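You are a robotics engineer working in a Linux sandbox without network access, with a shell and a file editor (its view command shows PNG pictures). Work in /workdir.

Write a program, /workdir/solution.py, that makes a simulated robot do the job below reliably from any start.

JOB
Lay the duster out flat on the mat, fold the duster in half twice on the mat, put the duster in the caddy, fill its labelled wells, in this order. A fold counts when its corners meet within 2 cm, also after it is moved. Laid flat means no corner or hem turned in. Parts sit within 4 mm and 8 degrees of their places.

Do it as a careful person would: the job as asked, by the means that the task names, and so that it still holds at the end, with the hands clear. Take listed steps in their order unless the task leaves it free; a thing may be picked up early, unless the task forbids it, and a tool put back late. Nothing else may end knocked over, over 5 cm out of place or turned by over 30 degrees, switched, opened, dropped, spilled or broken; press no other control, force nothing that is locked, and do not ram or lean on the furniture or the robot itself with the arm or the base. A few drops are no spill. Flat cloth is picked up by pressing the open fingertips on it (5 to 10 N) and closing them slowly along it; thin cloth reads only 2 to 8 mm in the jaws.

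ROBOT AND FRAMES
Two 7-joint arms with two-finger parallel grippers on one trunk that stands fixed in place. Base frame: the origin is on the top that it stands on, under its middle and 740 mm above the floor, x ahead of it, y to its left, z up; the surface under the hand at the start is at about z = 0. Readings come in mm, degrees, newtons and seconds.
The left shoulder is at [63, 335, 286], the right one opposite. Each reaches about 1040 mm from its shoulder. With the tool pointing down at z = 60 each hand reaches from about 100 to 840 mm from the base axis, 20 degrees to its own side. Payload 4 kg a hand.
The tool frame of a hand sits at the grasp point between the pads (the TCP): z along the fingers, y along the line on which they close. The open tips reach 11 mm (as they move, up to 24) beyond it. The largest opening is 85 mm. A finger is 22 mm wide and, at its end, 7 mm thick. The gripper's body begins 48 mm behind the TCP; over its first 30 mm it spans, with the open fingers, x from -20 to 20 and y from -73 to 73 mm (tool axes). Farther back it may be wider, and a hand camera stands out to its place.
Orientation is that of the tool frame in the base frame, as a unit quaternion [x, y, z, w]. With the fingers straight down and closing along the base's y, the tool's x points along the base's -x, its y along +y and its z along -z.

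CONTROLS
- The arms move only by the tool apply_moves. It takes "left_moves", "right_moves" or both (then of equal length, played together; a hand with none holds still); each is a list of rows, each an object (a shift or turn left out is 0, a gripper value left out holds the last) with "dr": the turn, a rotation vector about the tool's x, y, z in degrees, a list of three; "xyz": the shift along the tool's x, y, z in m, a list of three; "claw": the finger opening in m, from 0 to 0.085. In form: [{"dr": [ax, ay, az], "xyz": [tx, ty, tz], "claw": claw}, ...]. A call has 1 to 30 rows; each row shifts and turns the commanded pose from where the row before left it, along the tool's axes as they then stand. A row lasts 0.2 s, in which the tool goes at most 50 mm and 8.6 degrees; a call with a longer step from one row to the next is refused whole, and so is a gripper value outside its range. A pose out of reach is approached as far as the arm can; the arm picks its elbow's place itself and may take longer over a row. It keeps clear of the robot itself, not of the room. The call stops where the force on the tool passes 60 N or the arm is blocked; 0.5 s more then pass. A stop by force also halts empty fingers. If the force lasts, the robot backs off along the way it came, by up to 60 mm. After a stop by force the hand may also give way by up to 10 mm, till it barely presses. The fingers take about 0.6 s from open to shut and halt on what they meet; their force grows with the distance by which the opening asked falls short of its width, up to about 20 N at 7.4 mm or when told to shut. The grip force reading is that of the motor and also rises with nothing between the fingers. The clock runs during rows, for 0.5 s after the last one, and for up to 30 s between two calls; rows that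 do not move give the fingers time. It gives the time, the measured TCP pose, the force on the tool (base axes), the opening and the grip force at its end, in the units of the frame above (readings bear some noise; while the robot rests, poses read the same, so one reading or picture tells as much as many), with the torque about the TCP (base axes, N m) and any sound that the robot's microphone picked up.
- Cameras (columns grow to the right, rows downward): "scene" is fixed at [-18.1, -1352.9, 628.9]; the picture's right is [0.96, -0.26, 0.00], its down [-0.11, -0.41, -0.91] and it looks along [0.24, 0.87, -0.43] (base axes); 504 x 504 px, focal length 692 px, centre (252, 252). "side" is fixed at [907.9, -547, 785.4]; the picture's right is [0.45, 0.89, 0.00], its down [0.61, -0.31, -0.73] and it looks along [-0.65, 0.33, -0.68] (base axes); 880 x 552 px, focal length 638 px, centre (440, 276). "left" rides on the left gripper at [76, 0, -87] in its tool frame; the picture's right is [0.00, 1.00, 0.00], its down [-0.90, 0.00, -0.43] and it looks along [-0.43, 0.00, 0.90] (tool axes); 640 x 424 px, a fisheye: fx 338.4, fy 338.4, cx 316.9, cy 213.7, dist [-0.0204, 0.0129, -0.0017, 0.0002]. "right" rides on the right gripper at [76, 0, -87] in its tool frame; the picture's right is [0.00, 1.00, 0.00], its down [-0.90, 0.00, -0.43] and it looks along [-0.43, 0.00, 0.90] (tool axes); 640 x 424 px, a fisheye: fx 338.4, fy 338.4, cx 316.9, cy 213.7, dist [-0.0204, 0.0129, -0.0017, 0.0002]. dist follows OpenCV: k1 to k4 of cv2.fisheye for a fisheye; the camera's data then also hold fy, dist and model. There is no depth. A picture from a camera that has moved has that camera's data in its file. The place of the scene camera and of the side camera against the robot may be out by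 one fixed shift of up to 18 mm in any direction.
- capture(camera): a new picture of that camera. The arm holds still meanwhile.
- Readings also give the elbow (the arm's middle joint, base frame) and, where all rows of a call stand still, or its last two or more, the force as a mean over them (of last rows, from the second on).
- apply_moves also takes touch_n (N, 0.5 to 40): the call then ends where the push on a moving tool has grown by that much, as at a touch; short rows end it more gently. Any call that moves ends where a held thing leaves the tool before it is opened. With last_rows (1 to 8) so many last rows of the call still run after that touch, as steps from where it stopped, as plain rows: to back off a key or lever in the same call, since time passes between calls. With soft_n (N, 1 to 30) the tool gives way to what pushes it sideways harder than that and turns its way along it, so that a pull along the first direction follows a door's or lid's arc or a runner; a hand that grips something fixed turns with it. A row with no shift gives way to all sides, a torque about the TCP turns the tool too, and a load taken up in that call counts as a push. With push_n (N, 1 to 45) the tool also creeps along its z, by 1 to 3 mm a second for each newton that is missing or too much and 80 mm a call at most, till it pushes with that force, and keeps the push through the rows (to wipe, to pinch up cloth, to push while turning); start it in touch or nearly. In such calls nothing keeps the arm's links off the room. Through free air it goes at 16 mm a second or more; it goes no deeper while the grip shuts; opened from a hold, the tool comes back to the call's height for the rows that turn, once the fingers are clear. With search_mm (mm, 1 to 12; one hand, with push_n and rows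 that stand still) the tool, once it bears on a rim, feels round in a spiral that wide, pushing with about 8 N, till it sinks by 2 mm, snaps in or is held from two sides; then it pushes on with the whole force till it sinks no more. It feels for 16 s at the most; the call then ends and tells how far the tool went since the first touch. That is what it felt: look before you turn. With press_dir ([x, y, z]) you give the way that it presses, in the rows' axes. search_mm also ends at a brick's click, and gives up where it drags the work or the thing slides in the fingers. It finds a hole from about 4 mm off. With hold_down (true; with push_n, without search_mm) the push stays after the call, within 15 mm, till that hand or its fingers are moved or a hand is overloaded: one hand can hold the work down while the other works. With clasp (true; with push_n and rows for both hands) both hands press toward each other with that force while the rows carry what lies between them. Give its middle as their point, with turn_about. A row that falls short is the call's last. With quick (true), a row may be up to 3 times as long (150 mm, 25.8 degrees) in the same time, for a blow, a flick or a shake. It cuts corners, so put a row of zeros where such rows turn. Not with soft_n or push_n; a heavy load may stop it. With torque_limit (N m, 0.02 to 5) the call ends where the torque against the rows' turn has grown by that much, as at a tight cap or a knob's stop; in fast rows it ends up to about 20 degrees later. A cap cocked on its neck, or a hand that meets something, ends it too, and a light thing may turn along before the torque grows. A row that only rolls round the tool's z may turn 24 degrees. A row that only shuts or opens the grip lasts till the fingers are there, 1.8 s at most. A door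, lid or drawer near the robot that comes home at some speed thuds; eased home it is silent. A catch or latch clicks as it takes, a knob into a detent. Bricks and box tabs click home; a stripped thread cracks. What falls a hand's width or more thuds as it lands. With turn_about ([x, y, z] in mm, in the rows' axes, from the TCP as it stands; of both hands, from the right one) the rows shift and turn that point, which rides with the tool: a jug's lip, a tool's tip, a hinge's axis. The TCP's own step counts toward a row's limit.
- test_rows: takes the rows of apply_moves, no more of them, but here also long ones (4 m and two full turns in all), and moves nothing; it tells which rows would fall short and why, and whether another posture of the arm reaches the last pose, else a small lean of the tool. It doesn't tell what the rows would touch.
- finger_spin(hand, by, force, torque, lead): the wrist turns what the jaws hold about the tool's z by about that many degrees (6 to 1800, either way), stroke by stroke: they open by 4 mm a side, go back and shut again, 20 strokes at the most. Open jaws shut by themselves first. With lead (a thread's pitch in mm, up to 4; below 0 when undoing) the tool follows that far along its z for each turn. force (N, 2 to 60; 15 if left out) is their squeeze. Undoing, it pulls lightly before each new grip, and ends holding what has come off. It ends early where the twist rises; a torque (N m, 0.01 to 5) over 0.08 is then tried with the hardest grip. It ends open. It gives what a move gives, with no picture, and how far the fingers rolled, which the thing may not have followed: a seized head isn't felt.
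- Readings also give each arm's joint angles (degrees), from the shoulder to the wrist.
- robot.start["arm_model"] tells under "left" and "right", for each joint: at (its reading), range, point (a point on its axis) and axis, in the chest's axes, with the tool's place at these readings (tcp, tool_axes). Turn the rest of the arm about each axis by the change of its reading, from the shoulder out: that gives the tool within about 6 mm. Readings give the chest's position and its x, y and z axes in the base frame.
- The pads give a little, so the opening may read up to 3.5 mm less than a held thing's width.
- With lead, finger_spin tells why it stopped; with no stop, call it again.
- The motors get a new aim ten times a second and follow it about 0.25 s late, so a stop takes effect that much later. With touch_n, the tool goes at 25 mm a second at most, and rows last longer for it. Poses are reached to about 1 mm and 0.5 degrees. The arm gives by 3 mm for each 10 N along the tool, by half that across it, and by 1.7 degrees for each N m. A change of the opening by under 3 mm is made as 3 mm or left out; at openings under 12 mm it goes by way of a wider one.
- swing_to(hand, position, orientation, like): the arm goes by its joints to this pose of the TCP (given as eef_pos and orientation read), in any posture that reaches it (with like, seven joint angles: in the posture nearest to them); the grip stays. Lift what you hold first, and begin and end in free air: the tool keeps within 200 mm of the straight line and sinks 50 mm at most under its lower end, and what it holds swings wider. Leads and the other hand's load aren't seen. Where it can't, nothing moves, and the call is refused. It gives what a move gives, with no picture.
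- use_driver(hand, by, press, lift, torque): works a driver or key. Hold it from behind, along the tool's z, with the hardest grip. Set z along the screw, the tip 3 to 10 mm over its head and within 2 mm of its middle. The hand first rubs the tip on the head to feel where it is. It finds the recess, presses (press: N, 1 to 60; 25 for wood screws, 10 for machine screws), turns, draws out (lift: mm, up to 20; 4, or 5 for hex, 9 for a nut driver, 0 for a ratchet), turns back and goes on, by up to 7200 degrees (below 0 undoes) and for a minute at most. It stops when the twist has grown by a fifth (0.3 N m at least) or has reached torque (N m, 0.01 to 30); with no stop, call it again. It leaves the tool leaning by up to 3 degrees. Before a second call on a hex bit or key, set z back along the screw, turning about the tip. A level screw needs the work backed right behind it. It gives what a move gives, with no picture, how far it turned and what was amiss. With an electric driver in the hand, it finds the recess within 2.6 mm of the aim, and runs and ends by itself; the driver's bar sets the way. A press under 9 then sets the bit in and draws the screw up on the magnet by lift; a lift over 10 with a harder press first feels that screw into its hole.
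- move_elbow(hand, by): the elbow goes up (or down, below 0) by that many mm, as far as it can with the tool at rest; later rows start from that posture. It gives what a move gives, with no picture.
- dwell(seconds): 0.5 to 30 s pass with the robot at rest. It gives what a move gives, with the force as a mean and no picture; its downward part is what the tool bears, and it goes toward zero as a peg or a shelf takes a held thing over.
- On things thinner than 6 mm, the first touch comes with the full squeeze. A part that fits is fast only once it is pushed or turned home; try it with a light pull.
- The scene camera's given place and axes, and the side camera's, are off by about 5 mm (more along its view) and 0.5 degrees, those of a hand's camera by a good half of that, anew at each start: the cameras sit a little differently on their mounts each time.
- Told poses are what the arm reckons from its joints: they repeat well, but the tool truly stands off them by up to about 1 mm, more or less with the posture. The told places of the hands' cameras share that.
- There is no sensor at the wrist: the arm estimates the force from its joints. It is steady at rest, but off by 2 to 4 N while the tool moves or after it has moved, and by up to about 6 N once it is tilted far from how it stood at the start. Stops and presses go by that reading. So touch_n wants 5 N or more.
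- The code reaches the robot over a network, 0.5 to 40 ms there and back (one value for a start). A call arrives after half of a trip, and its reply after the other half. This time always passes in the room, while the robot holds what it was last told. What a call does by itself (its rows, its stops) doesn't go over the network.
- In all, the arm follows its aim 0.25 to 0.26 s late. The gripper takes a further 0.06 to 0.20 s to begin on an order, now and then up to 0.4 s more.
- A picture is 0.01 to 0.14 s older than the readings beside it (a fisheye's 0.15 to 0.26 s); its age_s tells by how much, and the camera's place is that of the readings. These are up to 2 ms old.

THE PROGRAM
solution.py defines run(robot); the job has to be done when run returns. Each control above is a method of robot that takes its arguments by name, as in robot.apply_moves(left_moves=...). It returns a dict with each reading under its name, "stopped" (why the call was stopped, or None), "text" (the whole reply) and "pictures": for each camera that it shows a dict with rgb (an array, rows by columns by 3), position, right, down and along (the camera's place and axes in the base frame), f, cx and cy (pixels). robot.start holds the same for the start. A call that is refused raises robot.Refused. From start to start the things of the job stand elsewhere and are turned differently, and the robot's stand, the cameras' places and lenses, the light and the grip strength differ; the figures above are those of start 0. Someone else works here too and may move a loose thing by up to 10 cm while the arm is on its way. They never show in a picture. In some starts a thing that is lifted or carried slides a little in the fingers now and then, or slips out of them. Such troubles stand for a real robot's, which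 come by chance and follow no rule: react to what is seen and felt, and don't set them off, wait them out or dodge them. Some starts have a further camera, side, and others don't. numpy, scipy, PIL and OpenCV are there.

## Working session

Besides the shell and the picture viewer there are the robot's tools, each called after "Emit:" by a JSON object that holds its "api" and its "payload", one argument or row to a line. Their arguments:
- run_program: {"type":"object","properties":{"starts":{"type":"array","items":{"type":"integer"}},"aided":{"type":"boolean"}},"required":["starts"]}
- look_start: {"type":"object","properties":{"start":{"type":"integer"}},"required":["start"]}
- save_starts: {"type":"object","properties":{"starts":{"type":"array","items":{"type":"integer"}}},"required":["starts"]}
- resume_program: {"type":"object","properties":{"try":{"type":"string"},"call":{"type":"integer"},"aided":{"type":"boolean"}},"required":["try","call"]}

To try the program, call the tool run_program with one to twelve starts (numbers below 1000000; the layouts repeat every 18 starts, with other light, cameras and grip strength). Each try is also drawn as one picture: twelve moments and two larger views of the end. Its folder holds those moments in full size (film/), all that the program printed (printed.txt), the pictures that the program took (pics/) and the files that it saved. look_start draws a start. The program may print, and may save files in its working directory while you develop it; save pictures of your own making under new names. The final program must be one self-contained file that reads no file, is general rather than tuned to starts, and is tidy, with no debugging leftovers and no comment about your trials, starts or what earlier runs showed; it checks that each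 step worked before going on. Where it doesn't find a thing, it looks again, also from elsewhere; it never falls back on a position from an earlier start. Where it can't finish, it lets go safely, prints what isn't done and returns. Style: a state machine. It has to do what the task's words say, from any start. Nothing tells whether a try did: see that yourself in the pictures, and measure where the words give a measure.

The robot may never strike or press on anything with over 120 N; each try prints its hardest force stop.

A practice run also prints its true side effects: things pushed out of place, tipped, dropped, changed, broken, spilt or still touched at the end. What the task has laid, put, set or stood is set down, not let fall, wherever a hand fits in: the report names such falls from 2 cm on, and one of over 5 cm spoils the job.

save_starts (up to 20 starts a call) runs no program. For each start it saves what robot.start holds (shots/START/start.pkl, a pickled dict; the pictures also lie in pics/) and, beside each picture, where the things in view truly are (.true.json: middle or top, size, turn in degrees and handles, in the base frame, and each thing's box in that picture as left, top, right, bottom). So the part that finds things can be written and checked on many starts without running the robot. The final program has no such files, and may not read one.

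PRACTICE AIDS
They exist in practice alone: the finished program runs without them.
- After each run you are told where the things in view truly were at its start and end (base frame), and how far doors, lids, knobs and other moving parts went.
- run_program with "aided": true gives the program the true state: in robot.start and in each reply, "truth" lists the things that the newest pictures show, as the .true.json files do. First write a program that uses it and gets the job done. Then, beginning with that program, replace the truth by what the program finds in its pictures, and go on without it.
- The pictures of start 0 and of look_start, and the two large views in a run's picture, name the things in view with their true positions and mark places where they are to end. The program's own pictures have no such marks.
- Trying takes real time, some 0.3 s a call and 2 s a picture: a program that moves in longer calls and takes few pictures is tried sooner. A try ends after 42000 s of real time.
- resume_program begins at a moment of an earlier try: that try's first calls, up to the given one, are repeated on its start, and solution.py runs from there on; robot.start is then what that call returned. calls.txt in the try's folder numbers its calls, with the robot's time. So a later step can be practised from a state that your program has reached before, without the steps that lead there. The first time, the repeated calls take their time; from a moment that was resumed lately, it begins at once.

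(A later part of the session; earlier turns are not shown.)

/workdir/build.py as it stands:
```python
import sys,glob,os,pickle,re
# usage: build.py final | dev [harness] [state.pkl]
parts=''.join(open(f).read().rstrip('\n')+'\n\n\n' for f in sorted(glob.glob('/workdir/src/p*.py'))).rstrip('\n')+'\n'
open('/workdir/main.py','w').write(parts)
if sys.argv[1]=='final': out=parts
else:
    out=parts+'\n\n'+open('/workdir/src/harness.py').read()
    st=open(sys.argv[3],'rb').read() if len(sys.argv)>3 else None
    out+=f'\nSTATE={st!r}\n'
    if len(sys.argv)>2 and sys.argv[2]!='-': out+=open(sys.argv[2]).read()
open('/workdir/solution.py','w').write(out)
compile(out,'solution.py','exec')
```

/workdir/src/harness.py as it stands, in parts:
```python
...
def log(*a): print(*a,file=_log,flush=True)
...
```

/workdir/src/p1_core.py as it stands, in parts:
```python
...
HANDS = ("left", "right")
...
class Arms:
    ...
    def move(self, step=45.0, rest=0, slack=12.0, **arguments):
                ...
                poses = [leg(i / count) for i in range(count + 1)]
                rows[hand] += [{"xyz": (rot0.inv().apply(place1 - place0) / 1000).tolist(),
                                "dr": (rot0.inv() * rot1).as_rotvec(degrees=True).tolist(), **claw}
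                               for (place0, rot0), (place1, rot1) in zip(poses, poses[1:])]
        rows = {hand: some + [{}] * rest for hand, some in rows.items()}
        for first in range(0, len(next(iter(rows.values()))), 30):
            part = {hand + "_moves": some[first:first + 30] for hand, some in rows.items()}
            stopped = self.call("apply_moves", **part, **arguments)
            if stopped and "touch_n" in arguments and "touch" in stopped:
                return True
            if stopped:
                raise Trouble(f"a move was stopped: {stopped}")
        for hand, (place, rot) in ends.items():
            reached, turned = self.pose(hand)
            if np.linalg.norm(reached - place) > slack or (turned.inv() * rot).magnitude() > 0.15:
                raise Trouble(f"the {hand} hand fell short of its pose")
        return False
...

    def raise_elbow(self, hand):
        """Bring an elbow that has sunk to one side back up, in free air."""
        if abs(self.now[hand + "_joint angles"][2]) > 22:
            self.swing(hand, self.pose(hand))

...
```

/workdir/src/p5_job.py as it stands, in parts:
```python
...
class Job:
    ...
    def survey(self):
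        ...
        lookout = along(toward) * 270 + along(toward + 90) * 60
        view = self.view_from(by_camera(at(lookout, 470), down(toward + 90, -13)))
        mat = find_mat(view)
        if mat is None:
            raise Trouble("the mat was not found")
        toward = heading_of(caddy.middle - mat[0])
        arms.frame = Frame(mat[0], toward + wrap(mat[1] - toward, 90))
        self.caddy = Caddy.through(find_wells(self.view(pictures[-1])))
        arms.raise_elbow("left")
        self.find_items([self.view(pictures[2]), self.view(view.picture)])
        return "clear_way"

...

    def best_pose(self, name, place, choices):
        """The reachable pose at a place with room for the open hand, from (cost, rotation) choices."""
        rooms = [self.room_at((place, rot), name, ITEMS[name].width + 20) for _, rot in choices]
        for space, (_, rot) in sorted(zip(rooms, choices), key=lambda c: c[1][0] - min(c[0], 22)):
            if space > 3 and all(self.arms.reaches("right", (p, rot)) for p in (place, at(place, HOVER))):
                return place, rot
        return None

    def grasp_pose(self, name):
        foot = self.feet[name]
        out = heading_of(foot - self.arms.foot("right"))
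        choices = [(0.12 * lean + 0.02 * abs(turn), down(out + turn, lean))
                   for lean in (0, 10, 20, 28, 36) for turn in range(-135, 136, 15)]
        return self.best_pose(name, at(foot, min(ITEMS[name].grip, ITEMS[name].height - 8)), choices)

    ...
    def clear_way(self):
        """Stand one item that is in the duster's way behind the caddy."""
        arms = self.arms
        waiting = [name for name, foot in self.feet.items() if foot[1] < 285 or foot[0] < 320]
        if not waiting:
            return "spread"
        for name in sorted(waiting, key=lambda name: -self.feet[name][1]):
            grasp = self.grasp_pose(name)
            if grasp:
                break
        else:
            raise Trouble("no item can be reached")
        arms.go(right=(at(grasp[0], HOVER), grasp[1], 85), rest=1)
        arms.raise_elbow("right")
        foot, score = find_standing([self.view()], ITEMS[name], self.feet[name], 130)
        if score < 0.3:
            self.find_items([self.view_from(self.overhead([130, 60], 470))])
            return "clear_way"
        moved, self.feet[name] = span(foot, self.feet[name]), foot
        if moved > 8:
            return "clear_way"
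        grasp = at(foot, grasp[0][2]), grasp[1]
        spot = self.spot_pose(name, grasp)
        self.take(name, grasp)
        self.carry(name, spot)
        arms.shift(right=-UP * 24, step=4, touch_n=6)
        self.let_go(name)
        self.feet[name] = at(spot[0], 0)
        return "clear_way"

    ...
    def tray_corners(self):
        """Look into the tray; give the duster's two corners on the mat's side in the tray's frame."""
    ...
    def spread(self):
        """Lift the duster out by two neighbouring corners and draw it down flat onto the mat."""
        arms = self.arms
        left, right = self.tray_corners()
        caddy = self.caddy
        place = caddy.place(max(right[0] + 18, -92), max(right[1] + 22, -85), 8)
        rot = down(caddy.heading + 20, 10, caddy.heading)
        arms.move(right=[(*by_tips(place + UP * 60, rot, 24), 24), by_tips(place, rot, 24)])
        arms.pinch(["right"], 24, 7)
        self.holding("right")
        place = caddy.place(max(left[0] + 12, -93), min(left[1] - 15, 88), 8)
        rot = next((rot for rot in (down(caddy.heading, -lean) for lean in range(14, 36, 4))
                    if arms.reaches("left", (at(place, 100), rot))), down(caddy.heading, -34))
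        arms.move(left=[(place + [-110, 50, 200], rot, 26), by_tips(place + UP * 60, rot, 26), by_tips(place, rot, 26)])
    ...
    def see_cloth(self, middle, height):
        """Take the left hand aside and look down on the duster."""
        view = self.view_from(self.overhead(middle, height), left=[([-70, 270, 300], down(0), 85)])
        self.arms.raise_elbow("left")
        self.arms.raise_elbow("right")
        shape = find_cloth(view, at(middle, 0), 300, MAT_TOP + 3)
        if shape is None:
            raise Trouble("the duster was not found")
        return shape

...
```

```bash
STATES=['survey','clear_way','spread','fold_once','fold_twice','put_in','fill']
T0=time.time()
def run(robot):
    if 'side' in robot.start.get('pictures',{}) or STATE: CAMS.append('side')
    job,state=make(robot)
    try: job.run(state)
    except Trouble: pass
    except Exception: log(traceback.format_exc())
    log(f'== end rt={time.time()-T0:.0f}')
E
python build.py dev; cat > t8.py <<'E'
from tl import *
import pickle
class R: pass
for s in range(18):
    r=R(); r.start=pickle.load(open(f'shots/{s}/start.pkl','rb')); j=Job(r); j.arms.frame=UV; th=truth(s)
    j.caddy=Caddy(UV.from_base(th['caddy_top']['top']),(th['caddy_top']['yaw']+90)%90-45)
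    j.feet={n:at(UV.from_base(th[N]['centre']),0) for n,N in NAMES.items()}
    out=[];t0=time.time()
    for k in range(4):
        waiting=[n for n,f in j.feet.items() if f[1]<285]
        for n in sorted(waiting,key=lambda n:-j.feet[n][1]):
            g=j.grasp_pose(n)
            if g: break
        else: out.append('NONE'); break
        try: sp=j.spot_pose(n,g)
        except Trouble: out.append('NOSPOT');break
        a=attitude(g[1]); out.append(f"{n[:3]} c{a[0]:.0f} l{math.degrees(a[1][1]):.0f} r{j.room_at(g,n,ITEMS[n].width+20):.0f} >{sp[0][0]:.0f},{sp[0][1]:.0f} c{attitude(sp[1])[0]:.0f}|")
        j.feet[n]=at(sp[0],0)
    j.stage=4
    for n,item in ITEMS.items():
        ch=[(0.03*abs(t),down(j.caddy.heading+t)) for t in range(-75,196,15)]
        g=j.best_pose(n,at(j.feet[n],item.grip),ch); out.append('NO' if g is None else f"{attitude(g[1])[0]-j.caddy.heading:.0f}/{j.room_at(g,n,item.width+20):.0f}")
        j.feet[n]=at(j.caddy.well(n),0)
    print(s,*out,round(time.time()-t0,1))
E
python t8.py
```

```text
0 gre c67 l0 r45 >590,305 c45| pol c77 l0 r31 >518,305 c30| bru c26 l0 r23 >446,305 c30| oil c19 l20 r40 >374,305 c165| -0/39 -0/49 -0/35 -0/49 0.3
1 pol c59 l0 r27 >590,305 c45| oil c58 l0 r38 >518,305 c30| bru c44 l10 r30 >446,305 c150| gre c21 l20 r23 >374,305 c165| 0/34 0/21 0/31 0/49 0.3
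2 pol c58 l0 r25 >590,305 c45| bru c46 l10 r25 >518,305 c30| gre c95 l28 r4 >446,305 c165| oil c20 l10 r37 >374,305 c30| 0/39 0/21 0/51 0/50 0.3
3 pol c82 l0 r25 >590,305 c45| bru c52 l0 r42 >518,305 c30| gre c85 l28 r24 >446,305 c165| oil c4 l20 r49 >374,305 c-30| 0/34 0/21 0/48 0/48 0.3
4 pol c58 l0 r46 >590,305 c45| bru c47 l10 r22 >518,305 c30| gre c25 l10 r26 >446,305 c150| oil c2 l20 r40 >374,305 c-30| -0/38 -0/21 -0/48 -0/47 0.2
5 pol c91 l0 r24 >590,305 c135| bru c51 l10 r26 >518,305 c30| gre c61 l10 r26 >446,305 c150| oil c8 l10 r46 >374,305 c30| -0/39 -0/21 -0/50 -0/49 0.2
6 pol c70 l0 r76 >590,305 c45| bru c51 l0 r38 >518,305 c30| oil c30 l10 r49 >446,305 c150| gre c60 l36 r34 >374,305 c165| -0/38 -0/19 -0/34 -0/48 0.3
7 pol c128 l0 r28 >590,305 c135| gre c57 l0 r40 >518,305 c30| bru c47 l10 r42 >446,305 c30| oil c12 l20 r40 >374,305 c165| 0/40 0/39 0/35 0/50 0.3
8 bru c59 l0 r50 >590,305 c45| pol c80 l28 r25 >518,305 c165| oil c7 l20 r24 >446,305 c-30| gre c-49 l36 r30 >374,305 c165| -45/18 -0/19 -0/49 -0/48 0.3
9 pol c59 l0 r38 >590,305 c45| bru c20 l0 r27 >518,305 c15| gre c53 l10 r32 >446,305 c150| oil c13 l20 r40 >374,305 c-30| -0/39 -0/21 -0/51 -0/50 0.3
10 gre c65 l0 r38 >590,305 c45| pol c62 l0 r41 >518,305 c30| bru c36 l28 r21 >446,320 c-30| oil c13 l10 r43 >374,320 c165| -0/35 -0/48 -0/34 -0/33 0.3
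11 pol c62 l0 r34 >590,305 c45| bru c54 l0 r29 >518,305 c30| gre c33 l10 r46 >446,305 c150| oil c3 l20 r54 >374,305 c-30| -0/39 -0/21 -0/49 -0/48 0.3
12 oil c62 l0 r33 >590,305 c45| pol c57 l0 r35 >518,305 c150| bru c49 l10 r25 >446,305 c30| gre c14 l10 r46 >374,305 c150| -45/16 30/22 -0/37 -0/49 0.3
13 pol c68 l0 r28 >590,305 c45| bru c48 l0 r32 >518,305 c30| gre c49 l20 r24 >446,305 c165| oil c10 l20 r40 >374,305 c-30| 0/39 0/21 0/50 0/49 0.3
14 pol c71 l0 r28 >590,305 c45| bru c44 l10 r23 >518,305 c30| gre c50 l20 r24 >446,305 c165| oil c16 l28 r28 >374,305 c165| -0/39 -0/21 -0/49 -0/48 0.3
15 pol c59 l0 r31 >590,305 c45| bru c75 l10 r28 >518,305 c30| gre c61 l10 r31 >446,305 c150| oil c6 l10 r30 >374,305 c30| -0/39 -30/22 -0/50 -0/49 0.3
16 pol c65 l0 r37 >590,305 c45| gre c58 l0 r68 >518,305 c30| bru c30 l20 r44 >446,305 c15| oil c-6 l10 r53 >374,305 c150| 0/39 0/38 0/34 0/47 0.3
17 pol c68 l0 r75 >590,305 c45| bru c56 l0 r64 >518,305 c30| gre c46 l20 r24 >446,305 c165| oil c-0 l20 r29 >374,305 c-30| 0/35 -15/22 0/48 0/47 0.3
```

```bash
cd /workdir; python - <<'E'
s=open('src/p5_job.py').read()
s=s.replace('def best_pose(self, name, place, choices):','def best_pose(self, name, place, choices, least=3):').replace('if space > 3 and','if space > least and')
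s=s.replace('def grasp_pose(self, name):','def grasp_pose(self, name, least):').replace('ITEMS[name].height - 8)), choices)','ITEMS[name].height - 8)), choices, least)')
s=s.replace('''        for name in sorted(waiting, key=lambda name: -self.feet[name][1]):
            grasp = self.grasp_pose(name)
''','''        for least, name in itertools.product((14, 2), sorted(waiting, key=lambda name: -self.feet[name][1])):
            grasp = self.grasp_pose(name, least)
''')
open('src/p5_job.py','w').write(s)
E
python build.py dev
cat > sl.sh <<'E'
# compact log: sl.sh RUN [grep-v pattern]
cat runs/$1/log.txt | grep -v 'joints allow' | sed -E 's/ +/ /g; s/\[ /[/g; s/capture right own.*/cap/' | cut -c1-${2:-150}
E
```

```text
(no output)
```

Emit:
{"api": "run_program", "payload": {
  "starts": [0,3],
  "aided": true
}}

```text
start 0: the program ran to its end; ended at 33 s after 20 calls; force stops 0; side effects: care grease is still touched; picture: runs/073_start0/film.png
truly, at the start (base frame, mm): duster middle [408.0, -481.0, 17.0], its own corners [[263.0, -501.0, 12.0], [415.0, -634.0, 5.0], [525.0, -516.0, 5.0], [384.0, -338.0, 5.0]], 34% lying open; mat top [110.0, -103.0, 2.0], turned 45.0 degrees; caddy top [406.0, -480.0, 4.0], turned 48.0 degrees; caddy middle [432.0, -451.0, 13.0], turned -42.0 degrees; tool oil dropper middle [211.0, -404.0, 54.0], turned 60.0 degrees; polish tin middle [324.0, -250.0, 24.0], turned -98.0 degrees; grease stick middle [433.0, -179.0, 40.0], turned -55.0 degrees; round brush middle [311.0, -349.0, 53.0], turned -49.0 degrees; deep twenty-four socket middle [585.0, -682.0, 33.0], turned -57.0 degrees; spark plug socket middle [641.0, -623.0, 32.0], turned -66.0 degrees; short thirty-two socket middle [524.0, -744.0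, 19.0], turned 151.0 degrees; tall socket extension middle [639.0, -740.0, 63.0], turned -75.0 degrees; deep eighteen socket middle [576.0, -797.0, 33.0], turned 165.0 degrees; drive adaptor middle [705.0, -565.0, 20.0], turned -58.0 degrees; deep twenty-seven socket middle [699.0, -679.0, 33.0], turned -60.0 degrees; short twenty-four socket middle [756.0, -619.0, 19.0], turned 175.0 degrees
truly, at the end (base frame, mm): duster middle [408.0, -481.0, 17.0], its own corners [[263.0, -501.0, 12.0], [415.0, -634.0, 5.0], [525.0, -516.0, 5.0], [384.0, -338.0, 5.0]], 34% lying open; mat top [110.0, -103.0, 2.0], turned 45.0 degrees; caddy top [406.0, -480.0, 4.0], turned 48.0 degrees; caddy middle [432.0, -451.0, 13.0], turned -42.0 degrees; tool oil dropper middle [211.0, -404.0, 54.0], turned 60.0 degrees; polish tin middle [324.0, -250.0, 24.0], turned -98.0 degrees; grease stick middle [743.0, -305.0, 40.0], turned -77.0 degrees; round brush middle [311.0, -349.0, 53.0], turned -49.0 degrees; drive adaptor middle [705.0, -565.0, 20.0], turned -58.0 degrees; short twenty-four socket middle [756.0, -619.0, 19.0], turned 175.0 degrees; spark plug socket middle [641.0, -623.0, 32.0], turned -66.0 degrees; deep twenty-seven socket middle [699.0, -679.0, 33.0], turned -60.0 degrees; deep twenty-four socket middle [585.0, -682.0, 33.0], turned -57.0 degrees; tall socket extension middle [639.0, -740.0, 63.0], turned -75.0 degrees

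start 3: the program ran to its end; ended at 33 s after 19 calls; force stops 0; side effects: care polish is still touched; picture: runs/073_start3/film.png
truly, at the start (base frame, mm): duster middle [456.0, -515.0, 17.0], its own corners [[326.0, -582.0, 12.0], [513.0, -657.0, 5.0], [578.0, -510.0, 5.0], [387.0, -387.0, 5.0]], 35% lying open; mat top [110.0, -103.0, 2.0], turned 45.0 degrees; caddy top [454.0, -515.0, 4.0], turned 67.0 degrees; caddy middle [469.0, -479.0, 13.0], turned -23.0 degrees; tool oil dropper middle [194.0, -448.0, 54.0], turned -1.0 degrees; polish tin middle [360.0, -206.0, 24.0], turned 28.0 degrees; grease stick middle [229.0, -393.0, 40.0], turned -55.0 degrees; round brush middle [353.0, -292.0, 53.0], turned -21.0 degrees; spark plug socket middle [641.0, -623.0, 32.0], turned -66.0 degrees; deep twenty-four socket middle [585.0, -682.0, 33.0], turned -57.0 degrees; drive adaptor middle [705.0, -565.0, 20.0], turned -58.0 degrees; short thirty-two socket middle [524.0, -744.0, 19.0], turned 151.0 degrees; tall socket extension middle [639.0, -740.0, 63.0], turned -75.0 degrees; deep twenty-seven socket middle [699.0, -679.0, 33.0], turned -60.0 degrees; deep eighteen socket middle [576.0, -797.0, 33.0], turned 165.0 degrees
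truly, at the end (base frame, mm): duster middle [456.0, -515.0, 17.0], its own corners [[326.0, -582.0, 12.0], [513.0, -657.0, 5.0], [578.0, -510.0, 5.0], [387.0, -387.0, 5.0]], 35% lying open; mat top [110.0, -103.0, 2.0], turned 45.0 degrees; caddy top [454.0, -515.0, 4.0], turned 67.0 degrees; caddy middle [469.0, -479.0, 13.0], turned -23.0 degrees; tool oil dropper middle [194.0, -448.0, 54.0], turned -1.0 degrees; polish tin middle [742.0, -304.0, 24.0], turned -10.0 degrees; grease stick middle [229.0, -393.0, 40.0], turned -55.0 degrees; round brush middle [353.0, -292.0, 53.0], turned -21.0 degrees; drive adaptor middle [705.0, -565.0, 20.0], turned -58.0 degrees; short twenty-four socket middle [756.0, -619.0, 19.0], turned 175.0 degrees; spark plug socket middle [641.0, -623.0, 32.0], turned -66.0 degrees; deep twenty-seven socket middle [699.0, -679.0, 33.0], turned -60.0 degrees; deep twenty-four socket middle [585.0, -682.0, 33.0], turned -57.0 degrees; tall socket extension middle [639.0, -740.0, 63.0], turned -75.0 degrees
```

```bash
cd /workdir; sh sl.sh 073_start0 220; sh sl.sh 073_start3 | tail -12
```

```text
== survey after call 0 rt=0 cpu=0
#1 t=4.4 ap l [-41.8 282.9 330.7] F=[3.9 0.5 2.8] gap=85.2 J=[43 -1 1 103 0 78 0] 
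#1 t=4.4 ap r [467.5 102.7 149.3] F=[0.8 -0.1 -1. ] gap=85.2 J=[3 30 10 99 -6 53 -123] 
 own [[390, -173, 12], [591, -160, 5], [585, 1, 5], [360, 28, 5]] D 298/298 open 0.34 top 55.0
#2 cap
#3 t=7.8 ap r [467.6 101.9 300.3] F=[0.4 0.4 0.5] gap=85.2 J=[-13 21 -13 82 5 77 -32] 
#4 cap
#5 t=10.5 ap r [466.3 103.4 150.3] F=[0.8 0.8 3.1] gap=85.2 J=[-24 33 -30 98 19 54 34] 
#6 cap
 calibrate (array([0. , -0.8, 0. , -0.1, -0.1, -0.1]), 0.1520746702584357)
#7 t=13.5 sw r [466.6 103.7 150.1] F=[0.3 -1.6 -1.4] gap=85.2 J=[-4 29 0 99 0 52 52] 
#8 t=16.4 ap r [117.9 -21.6 368.8] F=[-1. 0.6 -0.6] gap=85.2 J=[4 -33 -16 116 -13 84 21] 
#9 cap
 find_mat (array([110.5, -102.8, 0. ]), np.float64(-45.002410221763284))
#10 t=19.5 ap r [384.7 -13.6 263.9] F=[-0.6 1. -1.9] gap=85.2 J=[-21 10 -10 104 -1 73 -23] 
#11 cap
 standing 52 [256.3 47. 0. ] 0.79
 standing 30 [282.4 174.6 0. ] 0.6
 standing 26 [315.9 -32.8 0. ] 0.79
 standing 35 [282.7 -143.1 0. ] 0.47
== clear_way after call 11 rt=22 cpu=3
#12 t=23.2 ap r [281.6 174.9 156.6] F=[1.1 -1.4 -1.4] gap=85.2 J=[2 26 -26 107 14 50 -14] 
#13 t=25.0 sw r [281.7 175.2 156.2] F=[-0.6 -0.1 -0.9] gap=85.2 J=[21 23 0 108 0 49 1] 
#14 cap
 standing 30 [281.2 174.9 0. ] 0.39
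#15 t=26.4 ap r [281.6 175.2 54. ] F=[1.1 1.1 -0.7] gap=50.0 J=[22 35 0 114 1 32 -1] 
#16 t=28.3 ap r [281.6 174.9 54.2] F=[0.9 1.1 -0.6] gap=29.5 J=[22 35 0 114 1 32 -1] 
#17 t=31.4 ap r [590.9 304.8 68.1] F=[0.7 0.3 -2.4] gap=29.5 J=[4 65 5 41 -5 74 0] 
#18 t=33.2 ap r [590.6 304.6 54.1] F=[0.2 0.1 -1.4] gap=29.5 J=[4 66 5 42 -5 72 0] stopped in row 6 (right hand): the force on the tool changed by as much as was asked; the commanded pose now lies on the row's line, as f
!! TROUBLE a move was stopped: stopped in row 6 (right hand): the force on the tool changed by as much as was asked; the commanded pose now lies on the row's line, as far along as the tool got
#19 capture side own [[390, -173, 12], [591, -160, 5], [585, 1, 5], [360, 28, 5]] D 298/298 open 0.34 top 55.0
#20 cap
== end rt=38
#11 t=20.9 ap r [249.3 103.7 155.2] F=[0.5 -0.1 0.7] gap=85.3 J=[-6 19 -36 120 15 45 -2] 
#12 t=23.3 sw r [249.3 103.7 155.3] F=[0.5 0.6 -1.1] gap=85.3 J=[22 15 0 121 1 44 14] 
#13 cap
 standing 52 [252. 103.5 0. ] 0.82
#14 t=25.1 ap r [250.5 102.3 37.6] F=[3.5 2.5 3. ] gap=72.1 J=[21 32 -1 129 0 19 15] 
#15 t=26.9 ap r [250.4 102.2 37.9] F=[3.9 2.8 2.7] gap=53.7 J=[21 32 -1 129 0 19 15] 
#16 t=30.5 ap r [588. 303.8 53.5] F=[-0.8 0.4 0.5] gap=53.2 J=[5 65 10 44 -9 71 2] 
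#17 t=32.4 ap r [588.3 304.2 36.7] F=[-0.8 0.1 0.3] gap=52.9 J=[5 66 10 44 -9 70 2] stopped in row 6 (right hand): the force on the tool changed by as
!! TROUBLE a move was stopped: stopped in row 6 (right hand): the force on the tool changed by as much as was asked; the commanded pose now lies on th
#18 capture side own [[491, -186, 12], [677, -107, 5], [619, 43, 5], [397, -5, 5]] D 298/298 open 0.35 top 55.0
#19 cap
== end rt=37
```

```bash
cd /workdir; python - <<'E'
s=open('src/p1_core.py').read()
s=s.replace('''if stopped and "touch_n" in arguments and "touch" in stopped:''','''if stopped and "as much as was asked" in stopped:''')
s=s.replace('def raise_elbow(self, hand):','def raise_elbow(self, hand, allowed=45):').replace('[2]) > 22:','[2]) > allowed:')
open('src/p1_core.py','w').write(s)
s=open('src/p5_job.py').read()
s=s.replace('''        arms.raise_elbow("left")
''','''        arms.raise_elbow("left", 20)
''').replace('''        self.arms.raise_elbow("left")
        self.arms.raise_elbow("right")
''','''        for hand in HANDS:
            self.arms.raise_elbow(hand, 20)
''').replace('''        left, right = self.tray_corners()
''','''        left, right = self.tray_corners()
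        arms.raise_elbow("right", 20)
''')
open('src/p5_job.py','w').write(s)
E
python build.py dev
```

```text
(no output)
```

Emit:
{"api": "run_program", "payload": {
  "starts": [0,3],
  "aided": true
}}

```text
start 0: the program ran to its end; ended at 44 s after 26 calls; force stops 0; side effects: none; picture: runs/074_start0/film.png
truly, at the start (base frame, mm): duster middle [408.0, -481.0, 17.0], its own corners [[263.0, -501.0, 12.0], [415.0, -634.0, 5.0], [525.0, -516.0, 5.0], [384.0, -338.0, 5.0]], 34% lying open; mat top [110.0, -103.0, 2.0], turned 45.0 degrees; caddy top [406.0, -480.0, 4.0], turned 48.0 degrees; caddy middle [432.0, -451.0, 13.0], turned -42.0 degrees; tool oil dropper middle [211.0, -404.0, 54.0], turned 60.0 degrees; polish tin middle [324.0, -250.0, 24.0], turned -98.0 degrees; grease stick middle [433.0, -179.0, 40.0], turned -55.0 degrees; round brush middle [311.0, -349.0, 53.0], turned -49.0 degrees; deep twenty-four socket middle [585.0, -682.0, 33.0], turned -57.0 degrees; spark plug socket middle [641.0, -623.0, 32.0], turned -66.0 degrees; short thirty-two socket middle [524.0, -744.0, 19.0], turned 151.0 degrees; tall socket extension middle [639.0, -740.0, 63.0], turned -75.0 degrees; deep eighteen socket middle [576.0, -797.0, 33.0], turned 165.0 degrees; drive adaptor middle [705.0, -565.0, 20.0], turned -58.0 degrees; deep twenty-seven socket middle [699.0, -679.0, 33.0], turned -60.0 degrees; short twenty-four socket middle [756.0, -619.0, 19.0], turned 175.0 degrees
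truly, at the end (base frame, mm): duster middle [408.0, -481.0, 17.0], its own corners [[263.0, -501.0, 12.0], [415.0, -634.0, 5.0], [525.0, -516.0, 5.0], [384.0, -338.0, 5.0]], 34% lying open; mat top [110.0, -103.0, 2.0], turned 45.0 degrees; caddy top [406.0, -480.0, 4.0], turned 48.0 degrees; caddy middle [432.0, -451.0, 13.0], turned -42.0 degrees; tool oil dropper middle [211.0, -404.0, 54.0], turned 60.0 degrees; polish tin middle [638.0, -214.0, 23.0], turned -152.0 degrees; grease stick middle [743.0, -300.0, 40.0], turned -69.0 degrees; round brush middle [311.0, -349.0, 53.0], turned -49.0 degrees; drive adaptor middle [705.0, -565.0, 20.0], turned -58.0 degrees; short twenty-four socket middle [756.0, -619.0, 19.0], turned 175.0 degrees; spark plug socket middle [641.0, -623.0, 32.0], turned -66.0 degrees; deep twenty-seven socket middle [699.0, -679.0, 33.0], turned -60.0 degrees; deep twenty-four socket middle [585.0, -682.0, 33.0], turned -57.0 degrees

start 3: the program ran to its end; ended at 42 s after 25 calls; force stops 0; side effects: none; picture: runs/074_start3/film.png
truly, at the start (base frame, mm): duster middle [456.0, -515.0, 17.0], its own corners [[326.0, -582.0, 12.0], [513.0, -657.0, 5.0], [578.0, -510.0, 5.0], [387.0, -387.0, 5.0]], 35% lying open; mat top [110.0, -103.0, 2.0], turned 45.0 degrees; caddy top [454.0, -515.0, 4.0], turned 67.0 degrees; caddy middle [469.0, -479.0, 13.0], turned -23.0 degrees; tool oil dropper middle [194.0, -448.0, 54.0], turned -1.0 degrees; polish tin middle [360.0, -206.0, 24.0], turned 28.0 degrees; grease stick middle [229.0, -393.0, 40.0], turned -55.0 degrees; round brush middle [353.0, -292.0, 53.0], turned -21.0 degrees; spark plug socket middle [641.0, -623.0, 32.0], turned -66.0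 degrees; deep twenty-four socket middle [585.0, -682.0, 33.0], turned -57.0 degrees; drive adaptor middle [705.0, -565.0, 20.0], turned -58.0 degrees; short thirty-two socket middle [524.0, -744.0, 19.0], turned 151.0 degrees; tall socket extension middle [639.0, -740.0, 63.0], turned -75.0 degrees; deep twenty-seven socket middle [699.0, -679.0, 33.0], turned -60.0 degrees; deep eighteen socket middle [576.0, -797.0, 33.0], turned 165.0 degrees
truly, at the end (base frame, mm): duster middle [456.0, -515.0, 17.0], its own corners [[326.0, -582.0, 12.0], [513.0, -657.0, 5.0], [578.0, -510.0, 5.0], [387.0, -387.0, 5.0]], 35% lying open; mat top [110.0, -103.0, 2.0], turned 45.0 degrees; caddy top [454.0, -515.0, 4.0], turned 67.0 degrees; caddy middle [469.0, -479.0, 13.0], turned -23.0 degrees; tool oil dropper middle [194.0, -448.0, 54.0], turned -1.0 degrees; polish tin middle [743.0, -305.0, 23.0], turned -10.0 degrees; grease stick middle [229.0, -393.0, 40.0], turned -55.0 degrees; round brush middle [619.0, -201.0, 53.0], turned -36.0 degrees; drive adaptor middle [705.0, -565.0, 20.0], turned -58.0 degrees; spark plug socket middle [641.0, -623.0, 32.0], turned -66.0 degrees; short twenty-four socket middle [756.0, -619.0, 19.0], turned 175.0 degrees; deep twenty-seven socket middle [699.0, -679.0, 33.0], turned -60.0 degrees; deep twenty-four socket middle [585.0, -682.0, 33.0], turned -57.0 degrees
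```

```bash
cd /workdir; sh sl.sh 074_start0 130 | sed -n '/clear_way/,$p'
```

```text
== clear_way after call 10 rt=19 cpu=3
#11 t=20.9 ap r [282.3 176.4 155.4] F=[-0.4 2.3 0. ] gap=85.2 J=[-16 36 -58 107 36 58 -35] 
#12 t=24.1 sw r [282.1 176.1 155.9] F=[0.8 -0.8 -1.6] gap=85.2 J=[22 23 0 108 0 48 0] 
#13 cap
 standing 30 [283.2 172.5 0. ] 0.37
#14 t=25.6 ap r [282.4 174.7 52.8] F=[0.1 -0.6 -0.8] gap=50.0 J=[22 35 0 114 1 32 0] 
#15 t=26.9 ap r [282.4 174.7 53.3] F=[0.1 0.8 -1.6] gap=29.5 J=[22 35 0 114 0 32 -1] 
#16 t=30.1 ap r [588.2 308.9 68.1] F=[0.1 0.8 -1.5] gap=29.5 J=[4 65 5 40 -5 75 0] 
#17 t=31.2 ap r [588.5 309.8 68.2] F=[0.3 1. -1.7] gap=29.5 J=[4 65 5 40 -4 75 0] stopped in row 3 (right hand): the force on the 
#18 t=32.5 ap r [588.5 309.8 68.2] F=[0.4 1.2 -1.7] gap=48.5 J=[4 65 5 40 -4 75 0] 
#19 t=33.7 ap r [588.3 308.9 154.3] F=[-0.4 2.5 -1.7] gap=48.5 J=[4 62 5 32 -4 86 0] 
== clear_way after call 19 rt=35 cpu=3
#20 t=36.6 ap r [255.1 49.6 154.7] F=[2.2 0.4 -1.1] gap=85.2 J=[11 10 -7 129 2 41 13] 
#21 cap
 standing 52 [257.2 44.7 0. ] 0.81
#22 t=38.4 ap r [255.7 47.7 38.3] F=[-0.5 -0.4 -0.7] gap=72.5 J=[14 29 -3 138 6 13 9] 
#23 t=40.2 ap r [256.5 47.9 38.5] F=[-0.9 -0.1 -1.1] gap=52.8 J=[14 29 -3 138 6 13 9] 
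#24 t=44.1 ap r [516.3 307.7 50.6] F=[1.2 -1.9 -0.9] gap=0.0 J=[11 59 9 59 -9 63 -17] stopped in row 17 (right hand): the held thi
!! TROUBLE a move was stopped: stopped in row 17 (right hand): the held thing left the tool; the commanded pose is now the measure
#25 capture side own [[390, -173, 12], [591, -160, 5], [585, 1, 5], [360, 28, 5]] D 298/298 open 0.34 top 55.0
#26 cap
== end rt=47
```

```bash
cd /workdir && wc -l src/*.py && cat src/p1_core.py
```

```text
   94 src/harness.py
  292 src/p1_core.py
  275 src/p2_view.py
  119 src/p3_items.py
   72 src/p4_cloth.py
  404 src/p5_job.py
 1256 total
"""Lay the duster flat, fold it twice, put it in the caddy and fill the caddy's wells.

Lengths are in mm and angles in degrees.  Once the mat has been found, places are given in the
mat's frame: the origin is its middle, u runs along an edge toward the caddy, v to the left of
that, z up.  Headings count from u toward v.
"""
import dataclasses
import functools
import itertools
import math

import cv2
import numpy as np
from scipy import ndimage, optimize
from scipy.spatial.transform import Rotation

UP = np.array([0.0, 0.0, 1.0])
HANDS = ("left", "right")
CAMERA = np.array([76.0, 0.0, -87.0])      # a hand camera in its tool frame
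WRIST = 310.0                              # from the TCP back to the wrist
MAT_TOP = 2.0
CLOTH = 360.0                              # the duster's side
WALL = 425.0                               # the hands stay at lower v than this


class Trouble(Exception):
    """A step did not go as it should."""


# ---------------------------------------------------------------- geometry

def along(heading):
    """The level unit vector with this heading."""
    return np.array([math.cos(math.radians(heading)), math.sin(math.radians(heading)), 0.0])


def heading_of(vector):
    return math.degrees(math.atan2(vector[1], vector[0]))


def wrap(angle, period=360.0):
    return (angle + period / 2) % period - period / 2


def at(point, z):
    """The point moved to height z."""
    return np.array([point[0], point[1], z], float)


def span(a, b):
    """The level distance between two points."""
    return math.hypot(a[0] - b[0], a[1] - b[1])


def tip_over(toward, angle):
    return Rotation.from_rotvec(along(toward + 90) * math.radians(angle))


def down(camera, lean=0.0, toward=None):
    """Fingers down, the camera on the side given by a heading, the wrist leaning to another."""
    upright = Rotation.from_euler("z", camera + 180, degrees=True) * Rotation.from_quat([0, 1, 0, 0])
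    return tip_over(camera if toward is None else toward, lean) * upright


def attitude(rot):
    """The camera's heading, and the lean as a rotation vector in axes turned by that heading."""
    fingers = rot.apply(UP)
    lean = tip_over(heading_of(-fingers), math.degrees(math.atan2(span(fingers, UP), -fingers[2])))
    camera = heading_of((lean.inv() * rot).apply([1, 0, 0]))
    return camera, Rotation.from_euler("z", -camera, degrees=True).apply(lean.as_rotvec())


def by_tips(tips, rot, gap=0.0):
    """The pose that has the lowest edge of the fingertips at a point."""
    beyond = math.sqrt(57.5 ** 2 - (gap / 2 - 5.5) ** 2) - 33
    tcp = np.asarray(tips, float) - rot.apply(UP) * beyond + UP * 11 * abs(rot.apply([1, 0, 0])[2])
    return tcp, rot


def by_camera(place, rot):
    """The pose that has the hand's camera at a point."""
    return np.asarray(place, float) - rot.apply(CAMERA), rot


class Frame:
    """A level frame, given in the base frame."""

    def __init__(self, origin=(0, 0, 0), heading=0.0):
        self.origin = at(origin, 0)
        self.turn = Rotation.from_euler("z", heading, degrees=True)

    def to_base(self, point):
        return self.origin + self.turn.apply(np.asarray(point, float))

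    def from_base(self, point):
        return self.turn.inv().apply(np.asarray(point, float) - self.origin)


# ---------------------------------------------------------------- arms

class Chain:
    """The joints of one arm, in the base frame."""

    def __init__(self, model, chest):
        self.zero = np.array(model["at"])
        self.limits = np.array(model["range"])
        self.points = np.array(model["point"]) + chest
        self.axes = np.array(model["axis"]) / np.linalg.norm(model["axis"], axis=1)[:, None]
        self.tcp = np.array(model["tcp"]) + chest
        self.tool = Rotation.from_matrix(np.array(model["tool_axes"]).T).as_matrix()

    def forward(self, angles):
        rot, shift, points, axes = np.eye(3), np.zeros(3), [], []
        for point, axis, angle in zip(self.points, self.axes, angles - self.zero):
            points.append(rot @ point + shift)
            axes.append(rot @ axis)
            turn = cv2.Rodrigues(axes[-1] * math.radians(angle))[0]
            rot, shift = turn @ rot, turn @ (shift - points[-1]) + points[-1]
        return rot @ self.tcp + shift, rot @ self.tool, np.array(points), np.array(axes)

    def solve(self, place, rot):
        """Joint angles with the elbow up, and by how much they miss the pose."""
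        out = heading_of(place - rot.apply(UP) * WRIST - self.points[0])
        sign = np.sign(self.axes[0][2])
        angles = np.array([sign * out, 20, 0, 100, 0, 60, -sign * wrap(out - heading_of(rot.apply([1, 0, 0])))])
        goal = rot.as_matrix()
        for _ in range(60):
            tcp, tool, points, axes = self.forward(angles)
            miss = np.r_[place - tcp, 300 * cv2.Rodrigues(goal @ tool.T)[0].ravel()]
            jacobian = np.vstack([np.cross(axes, tcp - points).T, 300 * axes.T])
            inverse = jacobian.T @ np.linalg.inv(jacobian @ jacobian.T + 100 * np.eye(6))
            elbow_up = np.array([0, 0, -0.5 * math.radians(angles[2]), 0, 0, 0, 0])
            change = inverse @ miss + elbow_up - inverse @ (jacobian @ elbow_up)
            change *= min(1.0, 0.4 / max(np.abs(change).max(), 1e-9))
            angles = np.clip(angles + np.degrees(change), self.limits[:, 0], self.limits[:, 1])
            if np.abs(change).max() < 1e-3:
                break
        return angles, np.linalg.norm(miss)


class Arms:
    """Both arms, moved by poses in the work frame."""

    def __init__(self, robot):
        self.robot = robot
        self.now = robot.start
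        self.frame = Frame()
        chest = np.array(robot.start["chest position"])
        self.chains = {hand: Chain(robot.start["arm_model"][hand], chest) for hand in HANDS}

    def pose(self, hand):
        return (self.frame.from_base(self.now[hand + "_eef_pos"]),
                self.frame.turn.inv() * Rotation.from_quat(self.now[hand + "_orientation"]))

    def place(self, hand):
        return self.pose(hand)[0]

    def gap(self, hand):
        return self.now[hand + "_finger_gap"]

    def force(self, hand):
        return self.frame.turn.inv().apply(self.now[hand + "_wrist_force"])

    def foot(self, hand):
        return at(self.frame.from_base(self.chains[hand].points[0]), 0)

    def posture(self, hand, pose):
        return self.chains[hand].solve(self.frame.to_base(pose[0]), self.frame.turn * pose[1])

    def call(self, name, **arguments):
        try:
            self.now = getattr(self.robot, name)(**arguments)
        except self.robot.Refused as refusal:
            raise Trouble(f"a move was refused: {refusal}") from refusal
        return self.now["stopped"]

    def between(self, hand, start, end):
        """The way from one pose to another, as a function of 0 to 1, rolling as the wrist allows."""
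        (camera0, lean0), (camera1, lean1) = attitude(start[1]), attitude(end[1])
        out0, out1 = (heading_of(p - rot.apply(UP) * WRIST - self.foot(hand)) for p, rot in (start, end))
        roll = wrap(out1 - out0) + wrap(camera1 - out1) - wrap(camera0 - out0)
        if abs(wrap(roll)) < 60:
            roll = wrap(roll)

        def pose(share):
            camera = camera0 + roll * share
            lean = Rotation.from_euler("z", camera, degrees=True).apply(lean0 + (lean1 - lean0) * share)
            return start[0] + (end[0] - start[0]) * share, Rotation.from_rotvec(lean) * down(camera)
        return pose

    def move(self, step=45.0, rest=0, slack=12.0, **arguments):
        """Take the hands through lists of (place, rotation[, gap]); None keeps what was.

        Returns True where a touch that was asked for ended the move.
        """
        ways = {hand: arguments.pop(hand) for hand in HANDS if hand in arguments}
        ends = {hand: self.pose(hand) for hand in ways}
        rows = {hand: [] for hand in ways}
        for stage in zip(*ways.values()):
            legs, count = {}, 1
            for hand, (place, rot, *gap) in zip(ways, stage):
                start = ends[hand]
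                ends[hand] = (start[0] if place is None else np.asarray(place, float),
                              start[1] if rot is None else rot)
                leg = self.between(hand, start, ends[hand])
                rate = max((leg(s)[1].inv() * leg(s + 0.01)[1]).magnitude() for s in (0, 0.5, 0.99)) * 100
                count = max(count, math.ceil(np.linalg.norm(ends[hand][0] - start[0]) / step),
                            math.ceil(math.degrees(rate) / 8.2))
                legs[hand] = leg, {"claw": gap[0] / 1000} if gap else {}
            for hand, (leg, claw) in legs.items():
                poses = [leg(i / count) for i in range(count + 1)]
                rows[hand] += [{"xyz": (rot0.inv().apply(place1 - place0) / 1000).tolist(),
                                "dr": (rot0.inv() * rot1).as_rotvec(degrees=True).tolist(), **claw}
                               for (place0, rot0), (place1, rot1) in zip(poses, poses[1:])]
        rows = {hand: some + [{}] * rest for hand, some in rows.items()}
        for first in range(0, len(next(iter(rows.values()))), 30):
            part = {hand + "_moves": some[first:first + 30] for hand, some in rows.items()}
            stopped = self.call("apply_moves", **part, **arguments)
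            if stopped and "as much as was asked" in stopped:
                return True
            if stopped:
                raise Trouble(f"a move was stopped: {stopped}")
        for hand, (place, rot) in ends.items():
            reached, turned = self.pose(hand)
            if np.linalg.norm(reached - place) > slack or (turned.inv() * rot).magnitude() > 0.15:
                raise Trouble(f"the {hand} hand fell short of its pose")
        return False

    def go(self, **arguments):
        """Like move, with one pose for a hand."""
        return self.move(**{key: [value] if key in HANDS else value for key, value in arguments.items()})

    def shift(self, **arguments):
        """Like go, with a shift for a hand."""
        return self.go(**{key: (self.place(key) + value, None) if key in HANDS else value
                          for key, value in arguments.items()})

    def jaws(self, **gaps):
        """Set the openings, and wait till the fingers stand."""
        self.go(**{hand: (None, None, gap) for hand, gap in gaps.items()}, rest=1)
        self.await_fingers(gaps)

    def await_fingers(self, gaps):
        for _ in range(3):
            before = {hand: self.gap(hand) for hand in gaps}
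            if all(abs(before[hand] - gap) < 4 for hand, gap in gaps.items()):
                break
            self.call("dwell", seconds=0.5)
            if all(abs(before[hand] - self.gap(hand)) < 0.5 for hand in gaps):
                break

    def pinch(self, hands, opening, push=6.0, inward=None):
        """Press the open fingertips on cloth and shut them slowly.

        With inward, the hand follows so that only the outer finger slides, in that direction.
        """
        gaps = [opening, *np.arange(opening - 5.5, 11.9, -5.5), 0.0]
        arguments = {}
        for hand in hands:
            to_tool = self.pose(hand)[1].inv()
            follow = np.zeros(3) if inward is None else to_tool.apply(inward) / 2000
            closing = [{"claw": gap / 1000, "xyz": (follow * (wider - gap)).tolist()}
                       for wider, gap in zip(gaps, gaps[1:])]
            arguments[hand + "_moves"] = [{}] * 3 + closing + [{}] * 3
            if len(hands) == 1:
                arguments["press_dir"] = to_tool.apply(-UP).tolist()
        stopped = self.call("apply_moves", push_n=push, **arguments)
        if stopped:
            raise Trouble(f"a pinch was stopped: {stopped}")

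    def swing(self, hand, pose):
        """Go to a pose by the joints, into the posture with the elbow up."""
        stopped = self.call("swing_to", hand=hand, position=self.frame.to_base(pose[0]).tolist(),
                            orientation=(self.frame.turn * pose[1]).as_quat().tolist(),
                            like=self.posture(hand, pose)[0].tolist())
        if stopped:
            raise Trouble(f"a swing was stopped: {stopped}")

    def raise_elbow(self, hand, allowed=45):
        """Bring an elbow that has sunk to one side back up, in free air."""
        if abs(self.now[hand + "_joint angles"][2]) > allowed:
            self.swing(hand, self.pose(hand))

    def reaches(self, hand, pose):
        """Whether the arm has this pose well within its range."""
        chain = self.chains[hand]
        wrist = self.frame.to_base(pose[0] - pose[1].apply(UP) * WRIST)
        if not 262 < np.linalg.norm(wrist - chain.points[1]) < 722:
            return False
        angles, miss = self.posture(hand, pose)
        room = np.minimum(angles - chain.limits[:, 0], chain.limits[:, 1] - angles)
        return miss < 3 and bool(np.all(room > [5, 5, 5, 2, 5, 8, 18]))
```

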